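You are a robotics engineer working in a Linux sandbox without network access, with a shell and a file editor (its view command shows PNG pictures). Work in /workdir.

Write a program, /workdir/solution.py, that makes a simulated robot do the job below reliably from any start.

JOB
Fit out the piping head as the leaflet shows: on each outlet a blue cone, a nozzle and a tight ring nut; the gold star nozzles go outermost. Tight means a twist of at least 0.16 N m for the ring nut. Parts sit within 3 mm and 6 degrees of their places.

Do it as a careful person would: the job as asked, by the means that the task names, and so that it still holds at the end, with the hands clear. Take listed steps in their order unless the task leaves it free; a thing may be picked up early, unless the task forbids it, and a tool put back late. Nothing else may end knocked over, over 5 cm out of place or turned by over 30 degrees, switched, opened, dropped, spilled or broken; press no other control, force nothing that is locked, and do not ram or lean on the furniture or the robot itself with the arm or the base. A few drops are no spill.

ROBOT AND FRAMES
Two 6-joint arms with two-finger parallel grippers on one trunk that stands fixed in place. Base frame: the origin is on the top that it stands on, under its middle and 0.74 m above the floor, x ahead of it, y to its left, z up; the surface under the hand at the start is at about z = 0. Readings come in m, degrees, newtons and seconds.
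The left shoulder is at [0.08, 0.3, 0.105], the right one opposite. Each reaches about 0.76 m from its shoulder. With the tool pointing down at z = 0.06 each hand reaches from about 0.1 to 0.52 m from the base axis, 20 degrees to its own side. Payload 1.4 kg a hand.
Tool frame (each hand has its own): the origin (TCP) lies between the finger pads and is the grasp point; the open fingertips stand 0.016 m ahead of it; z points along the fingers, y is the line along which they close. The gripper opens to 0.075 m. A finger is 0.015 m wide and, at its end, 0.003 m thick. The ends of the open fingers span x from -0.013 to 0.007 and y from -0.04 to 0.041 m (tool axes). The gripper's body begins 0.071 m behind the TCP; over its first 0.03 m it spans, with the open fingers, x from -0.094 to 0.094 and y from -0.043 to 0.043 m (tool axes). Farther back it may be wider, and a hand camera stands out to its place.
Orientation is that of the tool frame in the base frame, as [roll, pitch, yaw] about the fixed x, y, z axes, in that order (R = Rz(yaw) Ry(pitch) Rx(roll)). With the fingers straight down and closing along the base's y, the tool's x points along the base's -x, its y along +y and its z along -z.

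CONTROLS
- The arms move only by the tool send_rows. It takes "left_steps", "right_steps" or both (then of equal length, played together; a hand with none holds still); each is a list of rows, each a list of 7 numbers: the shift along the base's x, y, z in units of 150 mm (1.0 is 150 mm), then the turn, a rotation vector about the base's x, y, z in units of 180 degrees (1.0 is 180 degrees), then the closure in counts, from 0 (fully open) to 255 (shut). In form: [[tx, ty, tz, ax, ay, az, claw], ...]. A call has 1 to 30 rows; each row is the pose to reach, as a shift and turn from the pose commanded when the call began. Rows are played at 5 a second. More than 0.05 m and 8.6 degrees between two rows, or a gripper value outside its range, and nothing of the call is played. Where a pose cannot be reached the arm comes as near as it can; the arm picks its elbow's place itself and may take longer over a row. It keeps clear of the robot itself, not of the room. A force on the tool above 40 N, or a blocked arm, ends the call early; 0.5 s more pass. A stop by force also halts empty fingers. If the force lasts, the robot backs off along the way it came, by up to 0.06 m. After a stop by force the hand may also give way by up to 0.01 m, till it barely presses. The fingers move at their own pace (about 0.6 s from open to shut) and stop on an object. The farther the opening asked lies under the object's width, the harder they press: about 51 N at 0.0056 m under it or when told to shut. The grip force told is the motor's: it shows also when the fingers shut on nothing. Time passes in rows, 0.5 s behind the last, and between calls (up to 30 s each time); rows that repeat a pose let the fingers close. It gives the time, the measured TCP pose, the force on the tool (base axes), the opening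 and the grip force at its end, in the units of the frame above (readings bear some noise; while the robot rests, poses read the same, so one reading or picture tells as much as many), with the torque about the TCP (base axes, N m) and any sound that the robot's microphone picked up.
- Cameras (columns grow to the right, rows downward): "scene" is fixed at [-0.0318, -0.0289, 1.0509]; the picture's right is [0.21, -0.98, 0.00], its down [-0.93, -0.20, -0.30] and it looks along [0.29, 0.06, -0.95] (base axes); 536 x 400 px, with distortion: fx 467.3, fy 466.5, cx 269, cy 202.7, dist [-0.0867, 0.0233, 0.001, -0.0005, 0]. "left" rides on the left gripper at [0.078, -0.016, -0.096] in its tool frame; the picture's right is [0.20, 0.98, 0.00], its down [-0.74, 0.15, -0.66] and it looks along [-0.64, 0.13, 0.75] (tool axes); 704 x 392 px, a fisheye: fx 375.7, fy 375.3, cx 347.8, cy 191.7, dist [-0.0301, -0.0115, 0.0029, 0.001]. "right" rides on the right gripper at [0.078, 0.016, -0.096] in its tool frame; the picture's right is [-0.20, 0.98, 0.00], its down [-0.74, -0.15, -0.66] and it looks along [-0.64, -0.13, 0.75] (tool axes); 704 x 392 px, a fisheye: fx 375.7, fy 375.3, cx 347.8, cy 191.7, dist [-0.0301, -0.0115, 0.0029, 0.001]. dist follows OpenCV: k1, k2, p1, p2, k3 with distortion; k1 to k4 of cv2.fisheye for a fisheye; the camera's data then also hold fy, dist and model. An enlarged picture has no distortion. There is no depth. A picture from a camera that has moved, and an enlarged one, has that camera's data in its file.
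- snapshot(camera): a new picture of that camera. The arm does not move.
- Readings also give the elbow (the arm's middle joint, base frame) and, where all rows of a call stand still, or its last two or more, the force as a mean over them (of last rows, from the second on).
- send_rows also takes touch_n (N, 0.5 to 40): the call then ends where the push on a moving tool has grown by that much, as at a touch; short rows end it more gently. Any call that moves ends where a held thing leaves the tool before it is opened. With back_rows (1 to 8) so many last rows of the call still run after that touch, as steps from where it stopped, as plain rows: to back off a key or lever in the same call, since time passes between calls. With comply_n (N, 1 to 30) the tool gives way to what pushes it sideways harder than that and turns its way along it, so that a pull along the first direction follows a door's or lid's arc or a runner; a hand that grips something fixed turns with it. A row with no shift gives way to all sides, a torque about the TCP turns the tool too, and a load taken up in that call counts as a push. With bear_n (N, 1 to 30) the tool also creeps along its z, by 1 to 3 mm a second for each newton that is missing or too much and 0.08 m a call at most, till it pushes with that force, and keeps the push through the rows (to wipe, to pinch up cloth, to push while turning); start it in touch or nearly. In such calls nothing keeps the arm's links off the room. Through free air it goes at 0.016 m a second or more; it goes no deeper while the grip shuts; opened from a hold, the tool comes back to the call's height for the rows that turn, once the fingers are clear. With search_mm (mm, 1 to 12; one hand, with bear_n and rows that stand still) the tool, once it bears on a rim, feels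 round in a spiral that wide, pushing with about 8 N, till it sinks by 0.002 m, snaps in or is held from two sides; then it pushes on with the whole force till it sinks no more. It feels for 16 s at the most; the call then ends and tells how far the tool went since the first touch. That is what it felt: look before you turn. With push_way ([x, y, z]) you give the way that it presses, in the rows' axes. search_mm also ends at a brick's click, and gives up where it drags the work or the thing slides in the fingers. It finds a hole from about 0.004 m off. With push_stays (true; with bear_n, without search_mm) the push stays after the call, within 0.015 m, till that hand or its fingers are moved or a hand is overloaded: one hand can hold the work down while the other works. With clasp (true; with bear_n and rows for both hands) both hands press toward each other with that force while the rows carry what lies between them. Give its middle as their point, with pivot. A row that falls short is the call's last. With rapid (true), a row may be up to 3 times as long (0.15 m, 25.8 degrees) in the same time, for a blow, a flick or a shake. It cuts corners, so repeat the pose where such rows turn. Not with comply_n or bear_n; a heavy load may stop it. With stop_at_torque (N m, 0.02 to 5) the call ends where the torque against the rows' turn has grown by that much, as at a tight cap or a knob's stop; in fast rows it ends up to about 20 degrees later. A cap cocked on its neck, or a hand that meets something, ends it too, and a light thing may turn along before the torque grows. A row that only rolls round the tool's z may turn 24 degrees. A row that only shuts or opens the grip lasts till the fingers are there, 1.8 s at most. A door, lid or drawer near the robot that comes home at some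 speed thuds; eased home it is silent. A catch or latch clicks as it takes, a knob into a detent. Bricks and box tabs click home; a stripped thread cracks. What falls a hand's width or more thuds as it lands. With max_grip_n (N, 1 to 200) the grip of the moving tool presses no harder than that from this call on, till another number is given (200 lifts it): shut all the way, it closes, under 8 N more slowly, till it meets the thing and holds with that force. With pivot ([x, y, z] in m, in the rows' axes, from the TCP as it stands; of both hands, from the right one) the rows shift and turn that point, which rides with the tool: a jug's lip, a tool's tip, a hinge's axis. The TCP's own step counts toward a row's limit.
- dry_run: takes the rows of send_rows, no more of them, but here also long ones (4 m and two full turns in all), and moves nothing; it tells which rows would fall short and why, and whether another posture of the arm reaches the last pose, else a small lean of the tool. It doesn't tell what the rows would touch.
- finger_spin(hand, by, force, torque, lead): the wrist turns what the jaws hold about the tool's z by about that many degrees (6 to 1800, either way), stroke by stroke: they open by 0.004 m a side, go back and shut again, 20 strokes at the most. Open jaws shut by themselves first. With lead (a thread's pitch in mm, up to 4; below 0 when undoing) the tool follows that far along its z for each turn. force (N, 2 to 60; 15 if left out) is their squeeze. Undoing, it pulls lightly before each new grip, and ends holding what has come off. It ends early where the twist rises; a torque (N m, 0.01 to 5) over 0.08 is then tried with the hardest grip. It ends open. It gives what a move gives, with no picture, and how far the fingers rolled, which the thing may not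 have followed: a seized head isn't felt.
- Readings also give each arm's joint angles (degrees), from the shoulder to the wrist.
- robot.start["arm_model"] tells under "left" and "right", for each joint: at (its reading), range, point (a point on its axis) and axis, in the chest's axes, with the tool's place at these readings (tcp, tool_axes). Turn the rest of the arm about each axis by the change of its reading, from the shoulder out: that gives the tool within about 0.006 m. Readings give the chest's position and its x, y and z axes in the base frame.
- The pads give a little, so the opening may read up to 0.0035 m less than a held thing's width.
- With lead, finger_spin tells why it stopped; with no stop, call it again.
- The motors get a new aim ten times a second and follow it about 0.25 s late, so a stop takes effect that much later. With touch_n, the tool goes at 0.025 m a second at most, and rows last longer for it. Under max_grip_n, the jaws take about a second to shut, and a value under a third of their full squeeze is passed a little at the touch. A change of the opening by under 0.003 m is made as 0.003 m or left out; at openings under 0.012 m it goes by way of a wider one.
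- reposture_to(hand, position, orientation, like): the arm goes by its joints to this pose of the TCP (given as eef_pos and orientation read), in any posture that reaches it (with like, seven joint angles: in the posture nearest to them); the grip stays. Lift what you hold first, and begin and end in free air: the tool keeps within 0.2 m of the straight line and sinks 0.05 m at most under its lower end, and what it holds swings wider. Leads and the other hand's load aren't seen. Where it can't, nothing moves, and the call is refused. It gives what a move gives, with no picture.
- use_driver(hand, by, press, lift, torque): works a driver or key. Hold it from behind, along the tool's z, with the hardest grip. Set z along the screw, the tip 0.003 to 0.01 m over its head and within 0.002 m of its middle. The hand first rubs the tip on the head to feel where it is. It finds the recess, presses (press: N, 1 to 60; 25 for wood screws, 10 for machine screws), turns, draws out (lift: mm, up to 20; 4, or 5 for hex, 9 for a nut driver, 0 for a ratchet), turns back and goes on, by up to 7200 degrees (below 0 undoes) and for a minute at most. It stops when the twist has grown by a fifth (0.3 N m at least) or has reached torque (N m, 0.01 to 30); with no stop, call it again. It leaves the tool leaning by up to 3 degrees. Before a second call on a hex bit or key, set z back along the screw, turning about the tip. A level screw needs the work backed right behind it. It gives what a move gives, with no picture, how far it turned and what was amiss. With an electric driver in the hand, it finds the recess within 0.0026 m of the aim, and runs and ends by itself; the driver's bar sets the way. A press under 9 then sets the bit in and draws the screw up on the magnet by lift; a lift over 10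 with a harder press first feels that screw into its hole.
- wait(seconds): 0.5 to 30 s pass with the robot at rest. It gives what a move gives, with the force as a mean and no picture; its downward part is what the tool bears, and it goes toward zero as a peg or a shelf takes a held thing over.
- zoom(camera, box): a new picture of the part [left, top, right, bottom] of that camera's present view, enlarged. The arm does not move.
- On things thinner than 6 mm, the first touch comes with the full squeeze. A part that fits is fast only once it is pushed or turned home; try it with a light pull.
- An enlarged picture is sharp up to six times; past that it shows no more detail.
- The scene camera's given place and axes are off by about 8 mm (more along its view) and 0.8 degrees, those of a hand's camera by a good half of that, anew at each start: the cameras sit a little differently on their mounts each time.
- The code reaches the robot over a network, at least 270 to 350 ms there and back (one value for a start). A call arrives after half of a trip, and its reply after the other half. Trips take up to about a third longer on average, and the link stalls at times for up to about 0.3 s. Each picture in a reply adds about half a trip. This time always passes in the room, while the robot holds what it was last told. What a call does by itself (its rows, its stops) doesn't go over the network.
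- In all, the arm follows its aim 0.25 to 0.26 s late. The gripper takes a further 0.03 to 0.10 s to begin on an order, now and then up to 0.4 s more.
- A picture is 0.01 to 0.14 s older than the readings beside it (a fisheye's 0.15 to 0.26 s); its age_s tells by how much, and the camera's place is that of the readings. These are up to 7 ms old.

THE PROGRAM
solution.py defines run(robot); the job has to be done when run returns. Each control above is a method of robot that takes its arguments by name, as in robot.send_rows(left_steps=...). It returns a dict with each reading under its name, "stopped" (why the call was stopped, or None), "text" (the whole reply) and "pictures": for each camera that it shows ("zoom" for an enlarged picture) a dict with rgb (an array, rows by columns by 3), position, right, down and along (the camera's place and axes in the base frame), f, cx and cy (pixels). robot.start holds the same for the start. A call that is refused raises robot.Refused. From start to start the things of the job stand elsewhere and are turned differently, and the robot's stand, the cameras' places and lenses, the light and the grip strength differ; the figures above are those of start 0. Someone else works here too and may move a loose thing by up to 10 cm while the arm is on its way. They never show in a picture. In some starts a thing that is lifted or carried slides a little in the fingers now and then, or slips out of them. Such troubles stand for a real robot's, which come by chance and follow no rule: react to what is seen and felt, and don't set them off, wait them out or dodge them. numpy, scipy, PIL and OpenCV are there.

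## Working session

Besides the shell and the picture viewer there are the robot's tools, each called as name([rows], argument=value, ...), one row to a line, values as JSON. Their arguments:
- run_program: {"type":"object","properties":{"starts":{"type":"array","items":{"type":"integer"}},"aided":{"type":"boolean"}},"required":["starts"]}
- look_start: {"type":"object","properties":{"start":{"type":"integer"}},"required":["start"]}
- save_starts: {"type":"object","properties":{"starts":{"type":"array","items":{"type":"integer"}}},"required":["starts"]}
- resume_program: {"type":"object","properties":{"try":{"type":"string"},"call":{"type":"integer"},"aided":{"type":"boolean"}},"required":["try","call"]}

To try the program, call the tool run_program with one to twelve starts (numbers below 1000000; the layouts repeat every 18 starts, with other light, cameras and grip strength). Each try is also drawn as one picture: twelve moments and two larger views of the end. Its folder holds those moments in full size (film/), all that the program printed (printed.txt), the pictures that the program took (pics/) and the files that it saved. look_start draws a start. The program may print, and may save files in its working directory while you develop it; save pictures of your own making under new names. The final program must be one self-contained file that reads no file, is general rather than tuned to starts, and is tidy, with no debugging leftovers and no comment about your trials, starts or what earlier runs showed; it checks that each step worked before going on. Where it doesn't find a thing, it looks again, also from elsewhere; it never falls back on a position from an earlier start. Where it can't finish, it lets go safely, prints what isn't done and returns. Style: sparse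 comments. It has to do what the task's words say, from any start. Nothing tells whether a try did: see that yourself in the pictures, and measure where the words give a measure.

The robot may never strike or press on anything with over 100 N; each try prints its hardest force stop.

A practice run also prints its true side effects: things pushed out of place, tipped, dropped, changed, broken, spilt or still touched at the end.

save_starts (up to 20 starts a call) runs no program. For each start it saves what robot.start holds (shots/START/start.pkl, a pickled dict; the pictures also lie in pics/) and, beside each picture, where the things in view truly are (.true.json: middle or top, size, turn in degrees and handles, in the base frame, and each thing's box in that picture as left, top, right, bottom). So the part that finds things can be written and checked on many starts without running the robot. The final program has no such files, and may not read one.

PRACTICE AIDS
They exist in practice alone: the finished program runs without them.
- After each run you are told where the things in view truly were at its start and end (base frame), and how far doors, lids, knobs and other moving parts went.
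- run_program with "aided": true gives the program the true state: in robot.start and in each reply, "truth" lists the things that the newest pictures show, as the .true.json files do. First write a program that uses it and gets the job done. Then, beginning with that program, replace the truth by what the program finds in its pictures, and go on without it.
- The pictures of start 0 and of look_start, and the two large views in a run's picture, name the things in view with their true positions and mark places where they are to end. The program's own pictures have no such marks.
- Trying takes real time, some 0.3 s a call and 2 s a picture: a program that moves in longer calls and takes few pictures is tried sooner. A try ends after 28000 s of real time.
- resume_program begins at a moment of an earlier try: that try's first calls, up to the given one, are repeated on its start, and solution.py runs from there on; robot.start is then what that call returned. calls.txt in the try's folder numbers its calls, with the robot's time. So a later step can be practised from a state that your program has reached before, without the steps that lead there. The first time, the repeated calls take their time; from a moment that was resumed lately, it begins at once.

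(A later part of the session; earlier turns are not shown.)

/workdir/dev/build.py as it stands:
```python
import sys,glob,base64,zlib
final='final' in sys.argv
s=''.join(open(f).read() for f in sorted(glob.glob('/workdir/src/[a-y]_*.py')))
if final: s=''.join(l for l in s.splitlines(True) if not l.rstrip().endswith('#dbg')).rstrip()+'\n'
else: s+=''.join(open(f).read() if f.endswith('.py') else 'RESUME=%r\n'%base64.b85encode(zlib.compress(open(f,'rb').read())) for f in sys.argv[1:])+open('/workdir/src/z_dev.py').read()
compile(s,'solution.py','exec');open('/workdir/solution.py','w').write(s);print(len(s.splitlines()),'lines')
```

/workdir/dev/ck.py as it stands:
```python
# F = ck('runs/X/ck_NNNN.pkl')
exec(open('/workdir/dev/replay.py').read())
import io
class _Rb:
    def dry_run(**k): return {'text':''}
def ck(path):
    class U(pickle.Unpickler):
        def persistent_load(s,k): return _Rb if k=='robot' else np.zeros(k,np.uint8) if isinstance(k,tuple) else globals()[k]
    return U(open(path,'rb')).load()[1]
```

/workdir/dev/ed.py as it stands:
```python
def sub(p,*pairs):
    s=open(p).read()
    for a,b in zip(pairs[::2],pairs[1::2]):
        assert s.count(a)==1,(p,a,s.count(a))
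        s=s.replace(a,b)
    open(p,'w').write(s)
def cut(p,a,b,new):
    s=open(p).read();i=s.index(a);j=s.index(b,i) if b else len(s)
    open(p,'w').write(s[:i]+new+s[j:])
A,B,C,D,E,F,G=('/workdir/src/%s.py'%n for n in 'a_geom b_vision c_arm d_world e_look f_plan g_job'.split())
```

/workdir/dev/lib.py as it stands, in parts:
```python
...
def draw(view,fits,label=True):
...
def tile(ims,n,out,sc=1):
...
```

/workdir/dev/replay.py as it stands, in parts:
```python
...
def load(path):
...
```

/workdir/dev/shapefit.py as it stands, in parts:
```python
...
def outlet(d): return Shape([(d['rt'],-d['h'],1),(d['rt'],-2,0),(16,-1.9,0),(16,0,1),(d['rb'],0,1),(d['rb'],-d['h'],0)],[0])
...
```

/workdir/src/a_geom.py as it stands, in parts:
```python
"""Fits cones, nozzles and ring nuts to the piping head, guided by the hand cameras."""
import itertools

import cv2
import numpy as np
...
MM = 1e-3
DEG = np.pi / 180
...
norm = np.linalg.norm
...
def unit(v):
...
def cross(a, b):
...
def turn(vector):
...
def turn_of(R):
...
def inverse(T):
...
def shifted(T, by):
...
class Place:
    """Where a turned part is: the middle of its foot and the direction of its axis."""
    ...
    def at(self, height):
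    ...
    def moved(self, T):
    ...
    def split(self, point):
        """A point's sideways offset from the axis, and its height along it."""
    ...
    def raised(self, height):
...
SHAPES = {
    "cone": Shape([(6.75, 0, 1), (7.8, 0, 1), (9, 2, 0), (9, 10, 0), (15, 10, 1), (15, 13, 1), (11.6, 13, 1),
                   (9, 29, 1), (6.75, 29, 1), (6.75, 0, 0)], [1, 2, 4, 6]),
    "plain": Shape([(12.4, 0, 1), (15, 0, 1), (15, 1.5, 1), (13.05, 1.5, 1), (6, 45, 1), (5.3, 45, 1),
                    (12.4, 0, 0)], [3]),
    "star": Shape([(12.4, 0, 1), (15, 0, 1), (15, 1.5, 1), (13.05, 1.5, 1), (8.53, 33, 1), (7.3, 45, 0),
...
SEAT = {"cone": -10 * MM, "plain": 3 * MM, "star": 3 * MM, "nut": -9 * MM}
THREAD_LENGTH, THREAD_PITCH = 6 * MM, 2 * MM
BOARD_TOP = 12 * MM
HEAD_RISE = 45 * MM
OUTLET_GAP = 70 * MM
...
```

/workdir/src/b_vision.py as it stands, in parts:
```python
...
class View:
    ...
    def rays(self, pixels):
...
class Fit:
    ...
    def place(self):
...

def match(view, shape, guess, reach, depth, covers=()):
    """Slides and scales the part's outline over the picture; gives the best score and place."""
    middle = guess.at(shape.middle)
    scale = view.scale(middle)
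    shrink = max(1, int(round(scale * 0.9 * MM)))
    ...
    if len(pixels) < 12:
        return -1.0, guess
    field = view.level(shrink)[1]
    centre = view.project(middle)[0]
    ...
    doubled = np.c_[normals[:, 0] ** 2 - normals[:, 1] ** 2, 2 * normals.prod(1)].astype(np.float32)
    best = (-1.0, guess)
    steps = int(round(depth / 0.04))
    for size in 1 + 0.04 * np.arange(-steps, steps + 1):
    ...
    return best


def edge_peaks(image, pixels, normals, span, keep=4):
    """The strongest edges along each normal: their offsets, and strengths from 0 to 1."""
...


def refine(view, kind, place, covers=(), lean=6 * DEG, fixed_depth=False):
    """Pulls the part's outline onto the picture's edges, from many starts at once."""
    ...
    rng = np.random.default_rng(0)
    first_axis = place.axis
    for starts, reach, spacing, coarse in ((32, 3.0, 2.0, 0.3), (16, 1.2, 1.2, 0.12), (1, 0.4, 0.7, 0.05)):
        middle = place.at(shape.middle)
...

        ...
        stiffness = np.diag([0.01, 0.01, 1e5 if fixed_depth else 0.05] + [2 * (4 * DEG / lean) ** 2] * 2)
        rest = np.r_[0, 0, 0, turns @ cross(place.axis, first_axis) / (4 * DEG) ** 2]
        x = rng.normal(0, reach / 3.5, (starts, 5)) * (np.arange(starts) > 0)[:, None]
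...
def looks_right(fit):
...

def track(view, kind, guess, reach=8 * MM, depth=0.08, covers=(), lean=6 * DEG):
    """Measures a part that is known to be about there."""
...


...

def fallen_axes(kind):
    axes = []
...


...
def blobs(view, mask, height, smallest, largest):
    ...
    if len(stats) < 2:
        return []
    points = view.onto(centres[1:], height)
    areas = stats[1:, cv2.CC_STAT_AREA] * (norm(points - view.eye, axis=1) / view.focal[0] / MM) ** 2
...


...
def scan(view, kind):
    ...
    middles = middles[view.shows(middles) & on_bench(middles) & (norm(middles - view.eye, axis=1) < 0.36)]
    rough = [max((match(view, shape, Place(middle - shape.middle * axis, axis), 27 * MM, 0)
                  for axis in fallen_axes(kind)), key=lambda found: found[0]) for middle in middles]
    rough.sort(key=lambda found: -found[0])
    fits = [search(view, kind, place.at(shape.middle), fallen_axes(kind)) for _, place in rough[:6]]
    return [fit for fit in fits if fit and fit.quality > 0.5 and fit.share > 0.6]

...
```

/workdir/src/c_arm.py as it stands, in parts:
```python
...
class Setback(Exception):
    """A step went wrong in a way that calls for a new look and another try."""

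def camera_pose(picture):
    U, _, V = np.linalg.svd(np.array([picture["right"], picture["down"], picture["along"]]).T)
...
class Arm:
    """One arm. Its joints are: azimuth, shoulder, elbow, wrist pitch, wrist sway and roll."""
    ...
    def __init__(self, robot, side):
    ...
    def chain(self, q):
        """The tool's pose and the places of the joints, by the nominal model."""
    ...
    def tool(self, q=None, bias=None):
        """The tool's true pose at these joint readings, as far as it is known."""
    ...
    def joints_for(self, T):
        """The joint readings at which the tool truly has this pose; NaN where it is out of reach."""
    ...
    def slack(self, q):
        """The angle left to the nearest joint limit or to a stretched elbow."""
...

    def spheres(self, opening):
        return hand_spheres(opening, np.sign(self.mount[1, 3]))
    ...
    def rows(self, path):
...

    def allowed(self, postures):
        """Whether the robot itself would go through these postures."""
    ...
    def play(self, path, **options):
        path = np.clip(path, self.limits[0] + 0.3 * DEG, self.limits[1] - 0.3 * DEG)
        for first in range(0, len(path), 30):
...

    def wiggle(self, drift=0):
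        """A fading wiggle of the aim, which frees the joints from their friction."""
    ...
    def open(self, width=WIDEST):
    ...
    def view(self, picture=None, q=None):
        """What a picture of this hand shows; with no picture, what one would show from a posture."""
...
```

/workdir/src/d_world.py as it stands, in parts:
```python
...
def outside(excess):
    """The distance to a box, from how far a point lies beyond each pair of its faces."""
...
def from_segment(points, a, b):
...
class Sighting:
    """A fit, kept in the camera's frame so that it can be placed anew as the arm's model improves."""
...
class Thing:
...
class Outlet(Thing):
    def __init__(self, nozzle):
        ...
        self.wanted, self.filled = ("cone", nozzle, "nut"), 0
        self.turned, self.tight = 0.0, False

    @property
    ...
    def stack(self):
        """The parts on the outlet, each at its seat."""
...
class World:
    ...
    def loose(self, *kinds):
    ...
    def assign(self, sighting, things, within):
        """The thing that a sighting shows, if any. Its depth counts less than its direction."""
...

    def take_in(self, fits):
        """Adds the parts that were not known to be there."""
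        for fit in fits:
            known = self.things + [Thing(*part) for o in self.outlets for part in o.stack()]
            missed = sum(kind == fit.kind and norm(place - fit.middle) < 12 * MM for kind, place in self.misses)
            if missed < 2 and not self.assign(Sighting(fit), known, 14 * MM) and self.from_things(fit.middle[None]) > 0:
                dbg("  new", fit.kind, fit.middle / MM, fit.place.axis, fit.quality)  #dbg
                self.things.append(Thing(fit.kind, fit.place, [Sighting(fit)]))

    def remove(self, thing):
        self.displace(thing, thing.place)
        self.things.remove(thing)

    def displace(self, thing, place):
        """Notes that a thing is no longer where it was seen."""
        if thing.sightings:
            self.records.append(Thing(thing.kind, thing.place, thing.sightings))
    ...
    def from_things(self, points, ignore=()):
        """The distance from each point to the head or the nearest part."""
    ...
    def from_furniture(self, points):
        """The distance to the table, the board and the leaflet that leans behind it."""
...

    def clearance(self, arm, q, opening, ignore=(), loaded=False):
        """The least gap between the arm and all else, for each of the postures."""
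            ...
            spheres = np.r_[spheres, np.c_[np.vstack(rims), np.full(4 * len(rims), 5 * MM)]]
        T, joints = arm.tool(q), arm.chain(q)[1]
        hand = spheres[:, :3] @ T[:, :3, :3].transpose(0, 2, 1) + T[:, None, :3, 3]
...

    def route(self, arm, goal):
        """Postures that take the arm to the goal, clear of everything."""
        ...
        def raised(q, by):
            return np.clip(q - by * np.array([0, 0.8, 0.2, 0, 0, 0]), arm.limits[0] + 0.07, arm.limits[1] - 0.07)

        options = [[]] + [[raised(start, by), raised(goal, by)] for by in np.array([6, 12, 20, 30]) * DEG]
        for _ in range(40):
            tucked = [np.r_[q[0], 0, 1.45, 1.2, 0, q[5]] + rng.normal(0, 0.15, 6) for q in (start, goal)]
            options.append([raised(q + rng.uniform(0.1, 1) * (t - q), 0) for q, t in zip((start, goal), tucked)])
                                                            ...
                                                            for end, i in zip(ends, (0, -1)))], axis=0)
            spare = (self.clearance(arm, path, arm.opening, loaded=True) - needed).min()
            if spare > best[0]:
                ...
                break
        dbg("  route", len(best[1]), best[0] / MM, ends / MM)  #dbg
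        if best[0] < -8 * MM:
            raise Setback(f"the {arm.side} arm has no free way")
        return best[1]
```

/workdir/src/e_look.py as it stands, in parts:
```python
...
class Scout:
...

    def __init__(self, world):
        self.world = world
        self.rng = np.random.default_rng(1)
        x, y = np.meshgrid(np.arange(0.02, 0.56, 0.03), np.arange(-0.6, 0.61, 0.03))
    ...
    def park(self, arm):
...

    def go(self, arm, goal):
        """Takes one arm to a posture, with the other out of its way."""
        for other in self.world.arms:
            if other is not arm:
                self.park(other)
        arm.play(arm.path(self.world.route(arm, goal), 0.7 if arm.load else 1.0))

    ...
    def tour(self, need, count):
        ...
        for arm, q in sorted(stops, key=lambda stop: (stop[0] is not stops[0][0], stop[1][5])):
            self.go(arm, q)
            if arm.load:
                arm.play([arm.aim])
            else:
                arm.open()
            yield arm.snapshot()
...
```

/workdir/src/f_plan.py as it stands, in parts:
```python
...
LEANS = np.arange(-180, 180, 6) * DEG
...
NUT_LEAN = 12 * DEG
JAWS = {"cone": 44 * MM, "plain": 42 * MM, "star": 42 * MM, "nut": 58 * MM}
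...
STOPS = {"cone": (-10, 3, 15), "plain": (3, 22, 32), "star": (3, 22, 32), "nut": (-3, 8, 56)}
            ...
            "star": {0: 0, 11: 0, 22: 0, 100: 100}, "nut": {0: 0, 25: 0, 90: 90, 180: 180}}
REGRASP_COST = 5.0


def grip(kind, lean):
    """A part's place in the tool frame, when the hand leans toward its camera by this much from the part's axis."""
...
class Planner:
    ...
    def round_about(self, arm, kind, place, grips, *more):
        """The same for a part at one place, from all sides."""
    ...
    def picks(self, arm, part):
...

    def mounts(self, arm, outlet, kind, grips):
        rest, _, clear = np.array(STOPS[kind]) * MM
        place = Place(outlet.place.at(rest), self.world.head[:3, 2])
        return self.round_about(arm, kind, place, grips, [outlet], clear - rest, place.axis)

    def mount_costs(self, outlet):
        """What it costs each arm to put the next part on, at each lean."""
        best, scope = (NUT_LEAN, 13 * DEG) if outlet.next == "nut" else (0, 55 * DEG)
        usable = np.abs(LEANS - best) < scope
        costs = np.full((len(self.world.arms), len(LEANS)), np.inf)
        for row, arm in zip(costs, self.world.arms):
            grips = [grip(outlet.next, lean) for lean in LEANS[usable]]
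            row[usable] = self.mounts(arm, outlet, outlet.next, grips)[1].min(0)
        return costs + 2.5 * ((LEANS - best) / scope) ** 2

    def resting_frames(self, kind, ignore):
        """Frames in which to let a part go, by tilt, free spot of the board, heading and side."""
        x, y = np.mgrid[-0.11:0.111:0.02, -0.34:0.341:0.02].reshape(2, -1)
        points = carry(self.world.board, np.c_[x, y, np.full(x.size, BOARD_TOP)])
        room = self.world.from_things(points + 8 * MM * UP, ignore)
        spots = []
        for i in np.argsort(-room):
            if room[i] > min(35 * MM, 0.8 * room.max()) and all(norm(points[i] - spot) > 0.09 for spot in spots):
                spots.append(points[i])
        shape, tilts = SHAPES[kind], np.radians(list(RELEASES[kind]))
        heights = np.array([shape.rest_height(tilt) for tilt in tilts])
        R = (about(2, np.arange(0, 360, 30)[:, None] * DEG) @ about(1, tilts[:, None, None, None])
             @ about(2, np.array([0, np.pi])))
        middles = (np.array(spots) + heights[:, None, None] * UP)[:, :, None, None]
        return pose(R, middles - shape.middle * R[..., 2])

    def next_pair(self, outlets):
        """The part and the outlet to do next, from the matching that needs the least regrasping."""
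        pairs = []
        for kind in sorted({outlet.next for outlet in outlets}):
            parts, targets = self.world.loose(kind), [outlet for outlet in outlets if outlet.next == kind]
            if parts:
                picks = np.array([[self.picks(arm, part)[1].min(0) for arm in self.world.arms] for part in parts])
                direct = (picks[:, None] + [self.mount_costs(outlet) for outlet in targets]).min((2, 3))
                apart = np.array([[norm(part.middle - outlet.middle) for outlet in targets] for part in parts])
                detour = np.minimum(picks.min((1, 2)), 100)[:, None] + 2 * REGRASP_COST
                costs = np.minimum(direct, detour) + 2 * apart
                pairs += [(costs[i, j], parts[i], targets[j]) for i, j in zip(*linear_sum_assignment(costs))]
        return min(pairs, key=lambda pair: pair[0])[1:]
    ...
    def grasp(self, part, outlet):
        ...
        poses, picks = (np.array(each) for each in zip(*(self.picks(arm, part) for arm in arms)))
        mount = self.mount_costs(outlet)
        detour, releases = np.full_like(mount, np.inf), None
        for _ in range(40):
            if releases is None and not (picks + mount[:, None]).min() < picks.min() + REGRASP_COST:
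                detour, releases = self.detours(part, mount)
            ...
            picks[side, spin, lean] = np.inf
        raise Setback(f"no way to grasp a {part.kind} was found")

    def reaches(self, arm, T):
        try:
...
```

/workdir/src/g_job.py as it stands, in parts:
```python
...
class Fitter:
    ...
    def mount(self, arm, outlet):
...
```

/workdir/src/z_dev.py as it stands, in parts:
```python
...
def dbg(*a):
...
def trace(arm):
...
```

View /tmp/a.png

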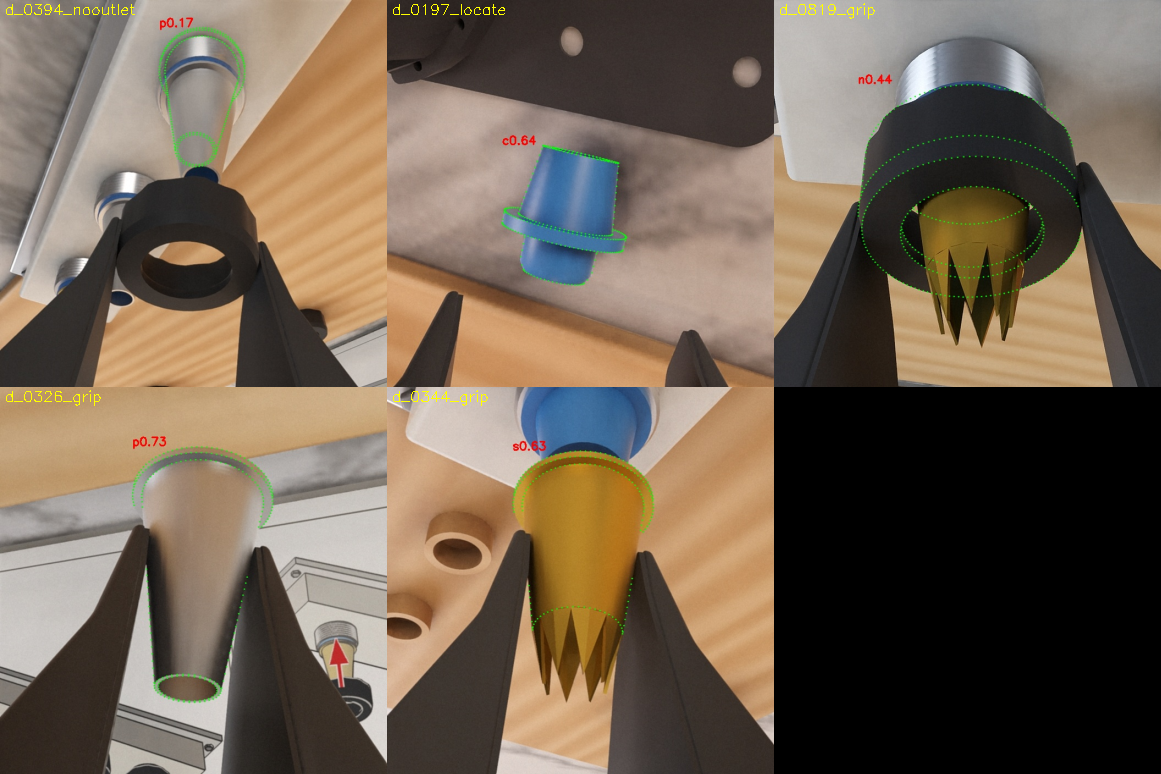

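```bash
cd /workdir && python3 - <<'E'
exec(open('dev/ed.py').read())
sub(B,'''def match(view, shape, guess, reach, depth, covers=()):
    """Slides and scales the part's outline over the picture; gives the best score and place."""''',
'''def match(view, shape, guess, reach, depth, covers=(), count=1):
    """Slides and scales the part's outline over the picture; gives the best scores, each with its place."""''',
'''        return -1.0, guess
''','''        return []
''')
cut(B,'    best = (-1.0, guess)\n','def edge_peaks','''    sizes = 1 + np.arange(-depth, depth + 0.01, 0.04)
    scores = []
    for size in sizes:
        u, v = np.round((pixels - centre) * size / shrink + half - span).astype(int).T
        scores.append(np.tensordot(doubled, windows[v, u], 2) / len(u))
    score, size = np.max(scores, axis=0), sizes[np.argmax(scores, axis=0)]
    peaks = np.argwhere(score >= cv2.dilate(score, np.ones((3, 3))))
    found = []
    for row, column in peaks[np.argsort(-score[tuple(peaks.T)])[:count]]:
        ray = view.rays((origin + [column - span, row - span] + 0.5) * shrink - 0.5)[0]
        shift = view.eye + ray * norm(middle - view.eye) / size[row, column] - middle
        found.append((float(score[row, column]), Place(guess.foot + shift, guess.axis)))
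    return found


''')
cut(B,'def track(','def fallen_axes','''def best_of(fits):
    return max(filter(None, fits), key=lambda fit: fit.quality, default=None)


def track(view, kind, guess, reach=8 * MM, depth=0.08, covers=(), lean=6 * DEG):
    """Measures a part that is known to be about there."""
    def polish(places):
        return [refine(view, kind, place, covers, lean, depth == 0, guess.axis) for place in places]

    fit = best_of(polish([guess, *(place for _, place in match(view, SHAPES[kind], guess, reach, depth, covers, 4))]))
    return fit and best_of([fit, *polish(fit.place.raised(by) for by in (-1.5 * MM, 1.5 * MM))])


def search(view, kind, middle, axes, reach=10 * MM, depth=0.12):
    """Measures a part whose axis may be any of the given ones."""
    shape = SHAPES[kind]
    rough = [found for a in axes for found in match(view, shape, Place(middle - shape.middle * a, a), reach, depth)]
    rough.sort(key=lambda found: -found[0])
    fits = [refine(view, kind, place, lean=15 * DEG) for score, place in rough[:5] if score > 0.25]
    return best_of(fit for fit in fits if fit and looks_right(fit))


''')
sub(B,'lean=6 * DEG, fixed_depth=False):','lean=6 * DEG, fixed_depth=False, likely_axis=None):',
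'    first_axis = place.axis\n','    likely_axis = place.axis if likely_axis is None else likely_axis\n',
'cross(place.axis, first_axis)','cross(place.axis, likely_axis)',
'''    rough = [max((match(view, shape, Place(middle - shape.middle * axis, axis), 27 * MM, 0)
                  for axis in fallen_axes(kind)), key=lambda found: found[0]) for middle in middles]
    rough.sort(key=lambda found: -found[0])
    fits = [search(view, kind, place.at(shape.middle), fallen_axes(kind)) for _, place in rough[:6]]
''','''    rough = []
    for middle in middles:
        guesses = [Place(middle - shape.middle * axis, axis) for axis in fallen_axes(kind)]
        rough += ranked(found for guess in guesses for found in match(view, shape, guess, 27 * MM, 0))[:1]
    fits = [search(view, kind, place.at(shape.middle), fallen_axes(kind)) for _, place in ranked(rough)[:6]]
''',
'''    rough = [found for a in axes for found in match(view, shape, Place(middle - shape.middle * a, a), reach, depth)]
    rough.sort(key=lambda found: -found[0])
''','''    guesses = [Place(middle - shape.middle * axis, axis) for axis in axes]
    rough = ranked(found for guess in guesses for found in match(view, shape, guess, reach, depth))
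''',
'def best_of(fits):','''def ranked(matches):
    return sorted(matches, key=lambda found: -found[0])


def best_of(fits):''')
E
python3 dev/evalfit.py 011_start4 011_start6 011_start9 011_start17
```

```text
cpu per fit 0.11329378104411764
('cone', 'grip') 236 q [0.72 0.77 0.82] d [0.   0.   0.01 0.01] ang [0.   0.01 0.01 0.02] 011_start6/d_0100_grip.pkl
('cone', 'locate') 164 q [0.64 0.73 0.81] d [0.   0.01 0.01 0.02] ang [0.   0.   0.01 0.01] 011_start4/d_0197_locate.pkl
('nut', 'grip') 148 q [0.39 0.4  0.54] d [0.   0.02 0.02 0.03] ang [0.   0.01 0.02 0.03] 011_start6/d_0917_grip.pkl
('nut', 'locate') 100 q [0.53 0.54 0.58] d [0.   0.02 0.03 0.03] ang [0.01 0.02 0.03 0.03] 011_start6/d_0381_locate.pkl
('plain', 'grip') 96 q [0.73 0.73 0.8 ] d [0.   0.01 0.01 0.03] ang [0.   0.01 0.01 0.03] 011_start17/d_0329_grip.pkl
('plain', 'locate') 64 q [0.7 0.7 0.8] d [0.   0.   0.01 0.01] ang [0.   0.   0.01 0.01] 011_start17/d_0317_locate.pkl
('star', 'grip') 84 q [0.65 0.65 0.7 ] d [0.01 0.11 0.61 4.7 ] ang [0.01 0.23 0.66 2.58] 011_start4/d_0285_grip.pkl
('star', 'locate') 60 q [0.58 0.58 0.67] d [0.01 0.04 0.13 0.17] ang [0.   0.07 0.53 0.56] 011_start6/d_0260_locate.pkl
```

```bash
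cd /workdir && cat > /tmp/t.py <<'E'
exec(open('/workdir/dev/replay.py').read())
rng=np.random.default_rng(0)
v,fits,p=load('runs/011_start4/d_0285_grip.pkl');kind,pl=fits[0];sh=SHAPES[kind];R=[]
for k in range(14):
    ax=unit(pl.axis+rng.normal(0,2.5*DEG,3));g=Place(pl.at(sh.middle)+rng.normal(0,2*MM,3)-sh.middle*ax,ax)
    r=track(v,kind,g,10*MM,lean=10*DEG);R.append(r);print(round(r.quality,3),r.place.moved(v.fingers.to_tool).foot/MM)
R.sort(key=lambda r:r.local.foot[2])
tile([draw(v,[R[0]]),draw(v,[R[-1]])],2,'/tmp/a.png',.9)
v,fits,p=load('runs/011_start6/d_0394_nooutlet.pkl');c=load('runs/011_start6/d_0394_grip.pkl')[1][0]
exec(open('/workdir/dev/ck.py').read().split('\n',2)[2]);F=ck('runs/011_start6/ck_0370.pkl');g=F.world.outlets[1].stack()[-1][1]
r=track(v,'plain',g,12*MM,.04,[(SHAPES['nut'],c[1])],3*DEG);print(r.quality,r.share,(r.place.foot-g.foot)/MM,looks_right(r))
E
python3 /tmp/t.py; grep -n "^\[2[789]" runs/011_start4/log.txt | grep -v "servo\|route" | cut -c1-150
```

```text
0.683 [-1.96  0.24 27.89]
0.705 [-1.22  0.01 26.05]
0.697 [-1.16 -0.01 26.14]
0.697 [-1.16 -0.01 26.15]
0.7 [-1.17 -0.01 26.17]
0.692 [-1.16 -0.01 26.14]
0.68 [-2.73  0.7  29.93]
0.701 [-1.14 -0.02 26.12]
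0.703 [-1.24  0.01 26.08]
0.693 [-1.13 -0.02 26.05]
0.671 [-2.75  0.72 29.97]
0.697 [-1.16 -0.01 26.16]
0.698 [-1.17 -0.01 26.18]
0.698 [-1.27  0.03 26.16]
0.6725301917581894 0.8617283950617284 [ 0.27  0.2  -0.2 ] True
241:[270 454s]   see star 0.65 1.0 [365.7  48.   37.7] [1.6 0.8 3.5] [ 0.6  0.2 57.3]
244:[273 458s]   see star 0.67 1.0 [366.3  48.6  35.1] [1.7 1.2 0.8] [ 0.7  0.1 57.3]
250:[282 470s]   grip 0.71 0.73 change [ 0.6  1.1 -0.8] 0.62 w 22.8
252:[285 477s]   grip 0.67 0.75 change [-1.6  0.7  3.9] 2.68 w 22.8
253:[285 477s]   under 0.76 0.56 [-0.3 -0.1 -0.1]
254:[285 477s]   outlet cone 0.8 0.94 [224.9  -4.9  62.5] [ 1.4 -0.3  1. ] [ 0.7  0.5 57.3]
258:[290 483s]   grip 0.71 0.73 change [ 1.  -0.5 -2.6] 2.52 w 22.8
263:[299 496s]   pressed [ 1.  -0.3 -0. ] -0.25
```

View /tmp/a.png

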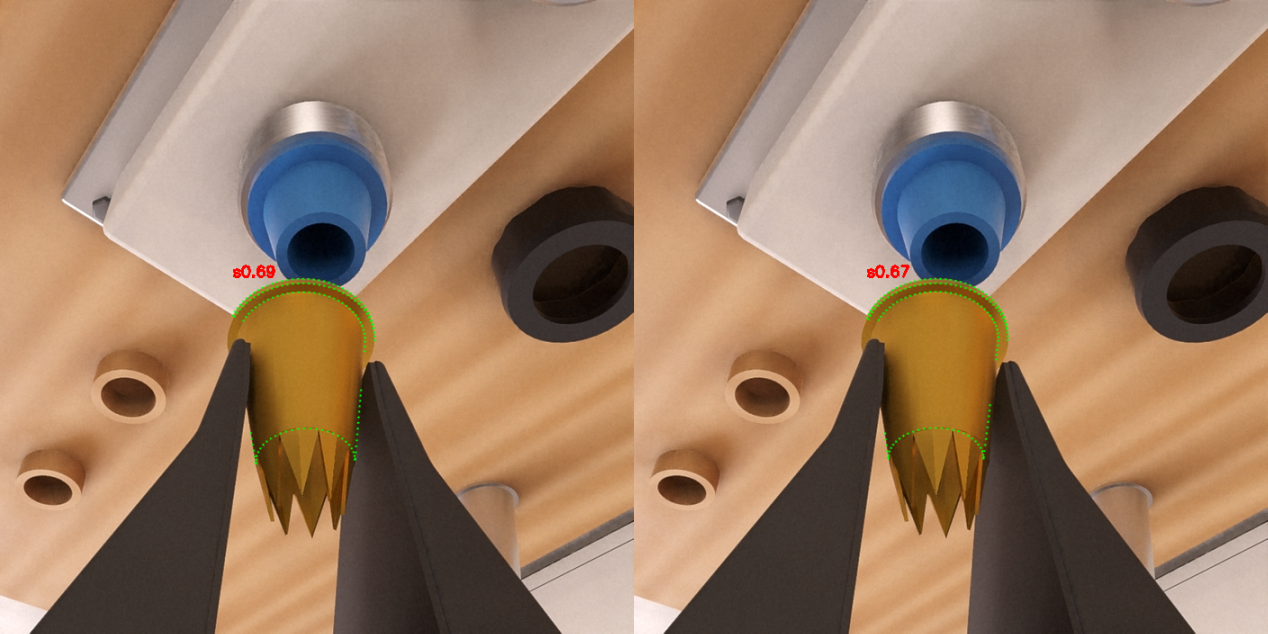

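```bash
cd /workdir && cat runs/0{07,08,09,10,11}*/log.txt | grep '!!' | sed 's/^\[[^]]*\]//; s/[0-9.]\+/N/g' | cut -c1-330 | sort | uniq -c | sort -rn | head; grep -h "stroke.*stopped" runs/011*/log.txt | awk '{print $5}' | tr '\n' ' '; echo; grep -h "pressed" runs/011*/log.txt | awk '{print $NF}' | sort -n | tr '\n' ' '; echo; sed -n '106,160p' runs/011_start17/log.txt | grep -v "route" | cut -c1-110 | sed -n '12,60p'; grep -rhi "short" runs/00*/printed.txt runs/00*/*.txt | cut -c1-300 | sort -u | head -5
```

```text
      7    !! stopped in row N (left hand): the torque grew by the amount asked; the commanded pose is now the measured one ['stopped in row N (left hand): the torque grew by the amount asked; the commanded pose is now the measured one']
      6    !! None ['fingers rolled: N', 'strokes: N']
      4    !! stopped in row N (right hand): the torque grew by the amount asked; the commanded pose is now the measured one ['stopped in row N (right hand): the torque grew by the amount asked; the commanded pose is now the measured one']
      1    !! the arm has no room for the strokes ['fingers rolled: N', 'strokes: N', 'stopped: the arm has no room for the strokes']
1089.29 1133.51 1197.35 1079.86 1086.08 1085.43 1097.12 1172.04 1108.5 1062.33 
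-0.77 -0.55 -0.45 -0.37 -0.28 -0.26 -0.25 -0.24 -0.21 -0.16 -0.16 -0.15 -0.14 -0.14 -0.12 -0.1 -0.06 -0.0 0.01 0.01 0.02 0.03 0.07 0.11 0.14 0.14 0.17 0.22 0.26 0.31 0.37 0.5 0.55 0.57 0.59 0.59 0.64 0.65 1.01 1.27 1.37 1.84 8.82 
[133 208s]   servo [8.8 1. ] [-0.1  0.8 -0.8] [-0.1 -0.5  0.5 -0.3 -0.3 -0.3] [0.5 1.7 0.8 1.7 1.4 1.  0.5 1.4
[136 211s]   servo [8.2 2.1 3.6 1.3] [-0.9  0.2 -1.3] [-0.4  0.   0.3 -0.1 -0.4 -0.4] [0.5 1.4 0.8 1.6 1.4 1. 
[137 211s]   see cone 0.78 1.0 [206.4 167.9  26.7] [-0.2  0.3 -0.2] [ 0.4  0.3 57.3]
[138 213s]   servo [5.9 0.7] [0.3 0.4 0.7] [-0.1 -0.3  0.1  0.  -0.3 -0.2] [0.5 1.4 0.8 1.7 1.4 1.  0.5 1.  1.
[139 214s]   servo [6.4 0.7] [-0.2  0.7 -0.1] [-0.2 -0.3  0.2 -0.  -0.3 -0.2] [0.5 1.4 0.8 1.7 1.4 1.  0.5 1.1
[141 218s]   servo [9.9] [ 1.  -1.1  3.1] [-0.1 -0.9 -0.  -0.  -0.1 -0.1] [0.5 1.1 0.8 1.7 1.4 1.  0.5 1.1 1.2
[142 220s]   servo [7.9] [-0.4  0.4 -1.4] [-0.1 -0.2  0.5 -0.4 -0.1  0.1] [0.5 1.1 0.9 1.7 1.4 1.  0.5 1.1 1.2
[143 221s]   servo [10.8] [0.1 0.3 0.4] [-0.   0.2 -0.2  0.2 -0.1  0.1] [0.5 1.1 0.9 1.7 1.4 1.  0.5 1.1 1.2 1
[144 221s]   grip 0.81 0.78 change [-0.4  0.5  0.2] 0.27 w 20.8
[147 231s]   grip 0.77 0.78 change [-0.  -0.   0.1] 0.05 w 20.8
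[147 231s]   outlet outlet 0.78 0.97 [ 169.9 -172.9   62.2] [-2.5 -2.5  3.7] [-14.5   0.7  55.4]
[149 235s]   servo [12.   5.3] [-1.3 -0.5 -3.4] [-0.2  1.1 -1.3  0.9 -0.1 -0.1] [0.4 1.4 1.  1.5 1.4 1.  0.4 1
[150 236s]   servo [7.3 1.4] [-0.2  0.2 -1.7] [-0.1  1.4 -2.2  1.7 -0.1 -0.1] [0.4 1.4 1.  1.2 1.4 1.  0.4 1.1
[151 236s]   grip 0.78 0.78 change [ 0.2  0.  -0.1] 0.21 w 20.8
[157 243s]   servo [1.3 1.4 1.1 3.  2.5 1.6] [-0.3  0.5  0.6] [-0.1  1.4 -2.7  2.2 -0.3 -0.2] [0.4 1.8 1.  1.6
[158 244s]   servo [4.6] [-0.3 -0.6  4.1] [-0.2  1.6 -3.8  2.9 -0.5 -0.3] [0.4 1.8 1.  1.9 1.3 1.  0.6 1.1 1.7
[159 245s]   servo [7.6] [-1.2 -1.3  8.1] [-0.4 -0.2 -1.3  1.  -0.6 -0.2] [0.4 1.7 1.  2.2 1.3 1.  0.7 1.1 2. 
[161 250s]   pressed [ 0.  -1.5  0. ] 8.82
[162 251s]   servo [5.9] [ 0.   0.1 -0.6] [ 0.  -0.2  0.4 -0.3  0.1  0.2] [0.5 1.7 1.  2.2 1.3 1.2 0.7 1.1 2. 
[163 252s]   servo [6.2] [ 1.6 -0.2  2.6] [ 0.3 -0.4  0.2 -0.2  0.2  0.1] [0.6 1.7 0.7 2.2 1.3 1.2 0.7 1.1 2. 
[166 258s]   grip 0.77 0.77 change [-0.7  0.2 -0. ] 2.43 w 20.8
[166 258s]   outlet outlet 0.86 1.0 [ 172.5 -171.    59.8] [ 0.4 -0.1  0.6] [-14.4   0.2  55.5]
[168 261s]   servo [15.8  8.7] [-0.8 -1.5  1. ] [ 0.1  0.1 -0.4  0.   0.6 -0. ] [0.6 2.  0.6 2.2 1.3 1.2 0.6 1
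[170 264s]   servo [9.8 3.2] [-0.1 -1.8 -1.1] [ 0.1  0.4 -0.6  0.1  0.4  0.1] [0.6 2.  0.7 1.9 1.3 1.2 0.5 1.1
[171 264s]   grip 0.76 0.78 change [ 0.1 -0.  -0.1] 0.12 w 20.8
[177 270s]   servo [1.9 2.1 2.1 1.4 2.1 4.1] [ 0.7 -0.7  1.1] [ 0.2  1.  -2.2  1.6  0.3 -0.2] [0.6 2.  0.7 2. 
[178 271s]   servo [4.7] [-0.1 -0.6  1. ] [-0.   1.  -2.1  1.6 -0.1 -0.2] [0.6 2.  0.7 2.  1.3 1.1 0.5 1.  1.6
[179 272s]   servo [5.5] [0.4 0.8 1.6] [ 0.   1.4 -2.8  2.5 -0.2 -0.3] [0.6 2.  0.7 2.3 1.3 1.1 0.4 1.  1.9 1.
[181 277s]   pressed [-0.5  1.2 -0.1] -0.37
[183 279s]   servo [10.1] [-2.  -1.6 -1.3] [-0.2 -0.3  0.9 -1.   0.1 -0.2] [0.5 2.  0.8 2.3 1.3 1.  0.4 1.  1.
[184 280s]   servo [10.7] [ 0.9  0.2 -1.6] [ 0.2 -1.1  2.2 -1.7  0.3  0.2] [0.6 2.  1.  2.3 1.3 1.  0.4 1.  1.
[185 282s]   servo [11.3] [-0.4  0.6  4.6] [ 0.1 -1.2  1.1 -0.6  0.4  0.1] [0.6 2.  1.3 2.3 1.3 0.9 0.4 1.3 1.
[186 282s]   under 0.86 0.55 [ 0.4  0.2 -0. ]
[186 282s]   outlet cone 0.75 1.0 [ 170.9 -170.8   58.2] [-1.2  0.1 -1.2] [-14.1   0.1  55.5]
[186 282s]   seated [-1.8 -0.1 -1.4] 0.26
[186 282s] STEP cone [ 296.6 -272.5   26.4] 0.0 to 3
!! None ["right hand out of reach, approached as far as the arm can: row 1 (row 1: the arm would meet the robot's body; short by 0.012 m and 0.0 degrees)"]
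!! None ["right hand out of reach, approached as far as the arm can: row 1 (row 1: the arm would meet the robot's body; short by 0.029 m and 7.0 degrees)"]
!! None ['left hand out of reach, approached as far as the arm can: row 1 (row 1: joint 4 at its end (1 is at the shoulder); short by 0.005 m and 2.0 degrees)']
!! None ['left hand out of reach, approached as far as the arm can: row 1 (row 1: joint 4 at its end (1 is at the shoulder); short by 0.007 m and 3.0 degrees)']
left hand out of reach, approached as far as the arm can: row 2 (row 2: joint 4 at its end (1 is at the shoulder); short by 0.021 m and 0.0 degrees)
```

```bash
cd /workdir && cat > /tmp/probe.py <<'E'

def run(robot):
    arm = Arm(robot, "right")
    def say(n): print(n, arm.aim / DEG, arm.q / DEG, [l[-150:] for l in arm.state["text"].split("\n") if "reach" in l])
    q0 = np.array([0, -5, 110, 80, 0, 0]) * DEG
    arm.play(arm.path([np.array([0, 10, 80, 80, 0, 0]) * DEG, q0])); arm.wiggle(); say("start")
    T = arm.tool(q0)
    path = [arm.joints_for(shifted(T, [-d * MM, 0, 0])) for d in range(8, 73, 8)]
    for p, n in ((path, "in"), (path[::-1] + [q0], "back")):
        arm.state = robot.send_rows(right_steps=arm.rows(p)); arm.aim = p[-1]; say(n)
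    arm.state = robot.send_rows(right_steps=arm.rows([q0]))
    print((arm.tool() - T)[:3, 3] / MM)
E
python3 dev/build.py /tmp/probe.py
```

```text
1897 lines
```

run_program(starts=[9], aided=true)

```text
start 9: the program ran to its end; ended at 12 s after 5 calls; force stops 0; side effects: none; picture: runs/015_start9/film.png
truly, at the start (base frame, m): piping head middle [0.26, -0.02, 0.036], turned -90.0 degrees; blue cone middle [0.254, 0.325, 0.027], turned 121.0 degrees; star nozzle middle [0.428, 0.19, 0.035], turned 32.0 degrees; blue cone middle [0.186, 0.024, 0.027], turned -91.0 degrees; plain nozzle middle [0.381, -0.122, 0.035], turned 122.0 degrees; blue cone middle [0.163, -0.198, 0.015], turned -79.0 degrees; plain nozzle middle [0.464, -0.231, 0.035], turned -150.0 degrees; blue cone middle [0.255, -0.332, 0.027], turned -95.0 degrees; star nozzle middle [0.454, 0.111, 0.035], turned 155.0 degrees; ring nut middle [0.459, 0.252, 0.021], turned -81.0 degrees; ring nut middle [0.449, -0.013, 0.021], turned -16.0 degrees; ring nut middle [0.474, -0.12, 0.021], turned -143.0 degrees; ring nut middle [0.435, -0.314, 0.021], turned 71.0 degrees; nozzle board middle [0.335, -0.02, 0.011], turned -90.0 degrees; piping head leaflet middle [0.615, -0.02, 0.133], turned -90.0 degrees
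truly, at the end (base frame, m): piping head middle [0.26, -0.02, 0.036], turned -90.0 degrees; blue cone middle [0.254, 0.325, 0.027], turned 121.0 degrees; star nozzle middle [0.428, 0.19, 0.035], turned 32.0 degrees; blue cone middle [0.186, 0.024, 0.027], turned -91.0 degrees; plain nozzle middle [0.381, -0.122, 0.035], turned 122.0 degrees; blue cone middle [0.163, -0.198, 0.015], turned -79.0 degrees; plain nozzle middle [0.464, -0.231, 0.035], turned -150.0 degrees; blue cone middle [0.255, -0.332, 0.027], turned -95.0 degrees; star nozzle middle [0.454, 0.111, 0.035], turned 155.0 degrees; ring nut middle [0.459, 0.252, 0.021], turned -81.0 degrees; ring nut middle [0.449, -0.013, 0.021], turned -16.0 degrees; ring nut middle [0.474, -0.12, 0.021], turned -143.0 degrees; ring nut middle [0.435, -0.314, 0.021], turned 71.0 degrees; nozzle board middle [0.335, -0.02, 0.011], turned -90.0 degrees; piping head leaflet middle [0.615, -0.02, 0.133], turned -90.0 degrees
start [  0.  -5. 110.  80.   0.   0.] [  0.4  -5.  110.1  80.1  -0.1   0.4] []
in [  0.  -22.1 122.8  84.3  -0.    0. ] [  0.5 -15.5 118.1  81.5  -0.1   0.5] ["right hand out of reach, approached as far as the arm can: row 7 (row 7: the arm would meet the robot's body; short by 0.007 m and 0.0 degrees)"]
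back [  0.  -5. 110.  80.   0.   0.] [  0.2  -0.5 106.3  80.5  -0.1   0.3] []
[14.6  1.4 -0.8]
```

```bash
cd /workdir && python3 - <<'E'
exec(open('dev/ed.py').read())
sub(A,'import itertools\n','import itertools\nimport re\n')
sub(C,'''def camera_pose(picture):''','''class NoWay(Setback):
    """No free path was found. Nothing has moved."""


def shortfall(reply):
    """The first row of a call that fell short, and by what shift and turn."""
    found = re.search(r"row (\\d+): [^;]*; short by ([\\d.]+) m and ([\\d.]+) deg", reply["text"])
    return found and (int(found[1]) - 1, float(found[2]), float(found[3]) * DEG)


def camera_pose(picture):''')
cut(C,'    def allowed(self','    def wiggle(self','''    def playable(self, path):
        """As much of a path as the robot itself would go through."""
        if not len(path):
            return path
        ends = np.arange(len(path), 0, -(len(path) // 30 + 1))[::-1]
        rows = np.array(self.rows(np.array(path)[ends - 1]))
        for before, row in zip(rows[:, 3:6], rows[1:, 3:6]):
            if norm(row - before) > 1:
                row -= 2 * unit(row)
        try:
            reply = self.robot.dry_run(**{self.side + "_steps": rows.tolist()})
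        except self.robot.Refused:
            return path[:0]
        short = shortfall(reply)
        if "short" in reply["text"]: dbg("dry", short, reply["text"][-150:])  #dbg
        return path[:np.r_[0, ends][short[0]]] if short else path

    def aim_short(self, rows, row, shift, twist):
        """Where the aim came to stand when a row fell short."""
        before, after = np.vstack([self.aim, rows])[row:row + 2]
        step = inverse(self.chain(before)[0]) @ self.chain(after)[0]
        share = (shift + 0.06 * twist) / (norm(step[:3, 3]) + 0.06 * norm(turn_of(step[:3, :3])) + 1e-6)
        return after + min(share, 1) * (before - after)

    def play(self, path, **options):
        path = np.clip(path, self.limits[0] + 0.3 * DEG, self.limits[1] - 0.3 * DEG)
        for first in range(0, len(path), 30):
            rows = path[first:first + 30]
            try:
                self.state = self.robot.send_rows(**{self.side + "_steps": self.rows(rows)}, **options)
            except self.robot.Refused as refusal:
                raise Setback(f"a move of the {self.side} arm was refused: {refusal}") from refusal
            stop, short = self.state["stopped"], shortfall(self.state)
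            self.aim = self.q if stop else self.aim_short(rows, *short) if short else rows[-1]
            trace(self)  #dbg
            if "stop_at_torque" in options and "torque" in str(stop):
                return
            if stop or np.abs((path if short else rows)[-1] - self.q)[:5].max() > 8 * DEG:
                raise Setback(f"the {self.side} arm stopped: {stop or 'it fell short of its aim'}")
            if self.load and self.empty:
                raise Setback(f"the {self.load.kind} is no longer in the {self.side} hand")
            if short:
                return

''')
cut(D,'        T, joints = arm.tool(q), arm.chain(q)[1]','    def route(','''        nominal, joints = arm.chain(q)
        hand, as_read = (spheres[:, :3] @ T[:, :3, :3].transpose(0, 2, 1) + T[:, None, :3, 3]
                         for T in (arm.tool(q), nominal))
        shoulder, elbow, wrist = joints[:, :1], joints[:, 1:2], joints[:, 2:3]
        points = np.concatenate([hand, elbow + np.linspace(0, 1, 5)[:, None] * (wrist - elbow)], axis=1)
        radii = np.r_[spheres[:, 3] + 0.03 * norm(spheres[:, :3], axis=1), np.full(5, 0.05)]
        gaps = np.min([self.from_things(points, ignore), self.from_furniture(points), self.from_stands(points)], axis=0)
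        own = np.minimum(from_segment(as_read, shoulder, elbow) - 0.034, norm(as_read - shoulder, axis=-1) - 0.047)
        return np.minimum((gaps - radii).min(1), (own - spheres[:, 3]).min(1))

''')
sub(D,'    def clearance(self,','''    def from_stands(self, points):
        """The distance to the trunk and to the feet of the arms."""
        gaps = [norm(points, axis=-1) - 0.055, norm(points[..., :2], axis=-1) - 0.027]
        for arm in self.arms:
            foot = arm.base * [1, 1, 0]
            gaps += [outside(np.abs(points - foot) - [0.037, 0.1, 0.01]), from_segment(points, foot, arm.base) - 0.04]
        return np.min(gaps, axis=0)

    def clearance(self,''',
'''        for _ in range(40):
            tucked = [np.r_[q[0], 0, 1.45, 1.2, 0, q[5]] + rng.normal(0, 0.15, 6) for q in (start, goal)]''',
'''        for spread in np.linspace(0.1, 0.45, 120):
            tucked = [np.r_[q[0], 0, 1.45, 1.2, 0, q[5]] + rng.normal(0, spread, 6) for q in (start, goal)]''',
'''            spare = (self.clearance(arm, path, arm.opening, loaded=True) - needed).min()''',
'''            spare = ((self.clearance(arm, path, arm.opening, loaded=True) - needed) / np.maximum(needed, 0.01)).min()''',
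'best[0] / MM, ends / MM)','best[0], ends / MM)',
'''        if best[0] < -8 * MM:
            raise Setback(''','''        if best[0] < -0.7:
            raise NoWay(''',
'''        self.turned, self.tight = 0.0, False
''','''        self.turned, self.visits, self.restarted, self.tight = 0.0, 0, False, False
''')
cut(D,'    def take_in(self','    def remove(self','''    def take_in(self, fits):
        """Adds the parts that were not known to be there."""
        for fit in fits:
            known = self.things + [Thing(*part) for o in self.outlets for part in o.stack()]
            missed = sum(kind == fit.kind and norm(place - fit.middle) < 12 * MM for kind, place in self.misses)
            free = fit.middle[2] > 0 and (fit.kind == "nut" or self.from_things(fit.middle[None]) > 0)
            if missed < 3 and free and not self.assign(Sighting(fit), known, 14 * MM):
                dbg("  new", fit.kind, fit.middle / MM, fit.place.axis, fit.quality)  #dbg
                self.things.append(Thing(fit.kind, fit.place, [Sighting(fit)]))

    def forget(self, thing):
        """Gives up what is known of a thing, so that it is sought anew."""
        self.remove(thing)
        self.misses.append((thing.kind, thing.middle))

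''')
sub(E,'''    def go(self, arm, goal):
        """Takes one arm to a posture, with the other out of its way."""
        for other in self.world.arms:
            if other is not arm:
                self.park(other)
''','''    def make_room(self, arm):
        for other in self.world.arms:
            if other is not arm:
                self.park(other)

    def go(self, arm, goal):
        self.make_room(arm)
''','''            self.go(arm, q)
            if arm.load:''','''            try:
                self.go(arm, q)
            except NoWay:
                continue
            if arm.load:''')
sub(F,'''    def __init__(self, world):
        self.world = world
        self.failed''','''    def __init__(self, world, scout):
        self.world, self.scout = world, scout
        self.failed''')
cut(F,'    def mounts(self','    def resting_frames','''    def mounts(self, arm, outlet, kind, grips):
        rest, _, clear = np.array(STOPS[kind]) * MM
        place = Place(outlet.place.at(rest), self.world.head[:3, 2])
        ignore = [outlet, *(part for part in self.world.loose(kind) if norm(part.place.foot - place.foot) < 15 * MM)]
        T, costs = self.round_about(arm, kind, place, grips, ignore, clear - rest, place.axis)
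        if kind == "nut":
            q = arm.joints_for(shifted(T, -THREAD_LENGTH * place.axis))
            free = arm.slack(q) > STROKE_SLACK
            if free.any():
                free[free] = self.world.clearance(arm, q[free], JAWS[kind], ignore) > MM
            runs = [np.cumprod([np.roll(free, sense * i, 0) for i in range(len(T))], axis=0) for sense in (1, -1)]
            stroke = (np.sum(runs, axis=(0, 1)) - 2) * 2 * np.pi / len(T)
            costs += np.where(stroke > 0, 0.25 * FULL_TURN / np.maximum(stroke, 1e-6), np.inf)
        return T, costs

    def mount_costs(self, outlet, kind):
        """What it costs each arm to put a part on, at each lean."""
        usable = np.abs(LEANS) < (37 if kind == "nut" else 55) * DEG
        costs = np.full((len(self.world.arms), len(LEANS)), np.inf)
        for row, arm in zip(costs, self.world.arms):
            row[usable] = self.mounts(arm, outlet, kind, [grip(kind, lean) for lean in LEANS[usable]])[1].min(0)
        return costs + (np.abs(LEANS / NUT_LEAN - 1) if kind == "nut" else 2.7 * LEANS ** 2)

    def approach(self, arm, outlet, kind, held):
        """The pose in which the hand has a part on an outlet, and the one from which it looks at the outlet first."""
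        rest, _, clear = np.array(STOPS[kind]) * MM
        poses, costs = (table[:, 0] for table in self.mounts(arm, outlet, kind, [held]))
        axis = self.world.head[:3, 2]
        for T in poses[np.argsort(costs)[:np.isfinite(costs).sum()]]:
            over = shifted(T, (clear - rest) * axis)
            beside = shifted(over, 16 * MM * unit(cross(T[:3, 1], axis)))
            if self.reaches(arm, beside, over, T):
                return T, beside
        raise Setback(f"the {arm.side} hand cannot get a {kind} onto an outlet with this grip")

''')
sub(F,'[self.mount_costs(outlet) for outlet in targets]','[self.mount_costs(outlet, kind) for outlet in targets]',
'mount = self.mount_costs(outlet)','mount = self.mount_costs(outlet, part.kind)',
'''                costs = np.minimum(direct, detour) + 2 * apart
''','''                on_head = np.array([[part.middle[2] > HEAD_RISE + 5 * MM] for part in parts])
                costs = np.minimum(direct, detour) + 2 * apart - 20 * on_head
''',
'(picks + mount[:, None]).min() < picks.min() + REGRASP_COST','(picks + mount[:, None]).min() < picks.min() + mount.min() + REGRASP_COST',
'''        raise Setback(f"no way to grasp a {part.kind} was found")''','''        self.world.forget(part)
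        raise Setback(f"no way to grasp a {part.kind} was found")''')
cut(F,'    def reaches(self',None,'''    def reaches(self, arm, *poses):
        """Whether the arm can get to the first pose and go on through the others."""
        first, *others = arm.joints_for(np.array(poses))
        if arm.slack(np.array([first, *others])).min() < -6 * DEG:
            return False
        self.scout.make_room(arm)
        try:
            path = arm.path(self.world.route(arm, arm.clipped(first)) + others)
        except NoWay:
            return False
        return len(arm.playable(path)) == len(path)
''')
sub(C,'    def spheres(self','''    def clipped(self, q, margin=2 * DEG):
        return np.clip(q, self.limits[0] + margin, self.limits[1] - margin)

    def spheres(self''','np.clip(path, self.limits[0] + 0.3 * DEG, self.limits[1] - 0.3 * DEG)','self.clipped(path, 0.3 * DEG)')
sub(D,'np.clip(q - by * np.array([0, 0.8, 0.2, 0, 0, 0]), arm.limits[0] + 0.07, arm.limits[1] - 0.07)','arm.clipped(q - by * np.array([0, 0.8, 0.2, 0, 0, 0]), 4 * DEG)')
sub(A,'THREAD_LENGTH, THREAD_PITCH = 6 * MM, 2 * MM\n','THREAD_LENGTH, THREAD_PITCH = 6 * MM, 2 * MM\nFULL_TURN = 2 * np.pi * THREAD_LENGTH / THREAD_PITCH\n')
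sub(F,'REGRASP_COST = 5.0\n','REGRASP_COST = 5.0\nSTROKE_SLACK = 6 * DEG\n')
E
```

```text
(no output)
```

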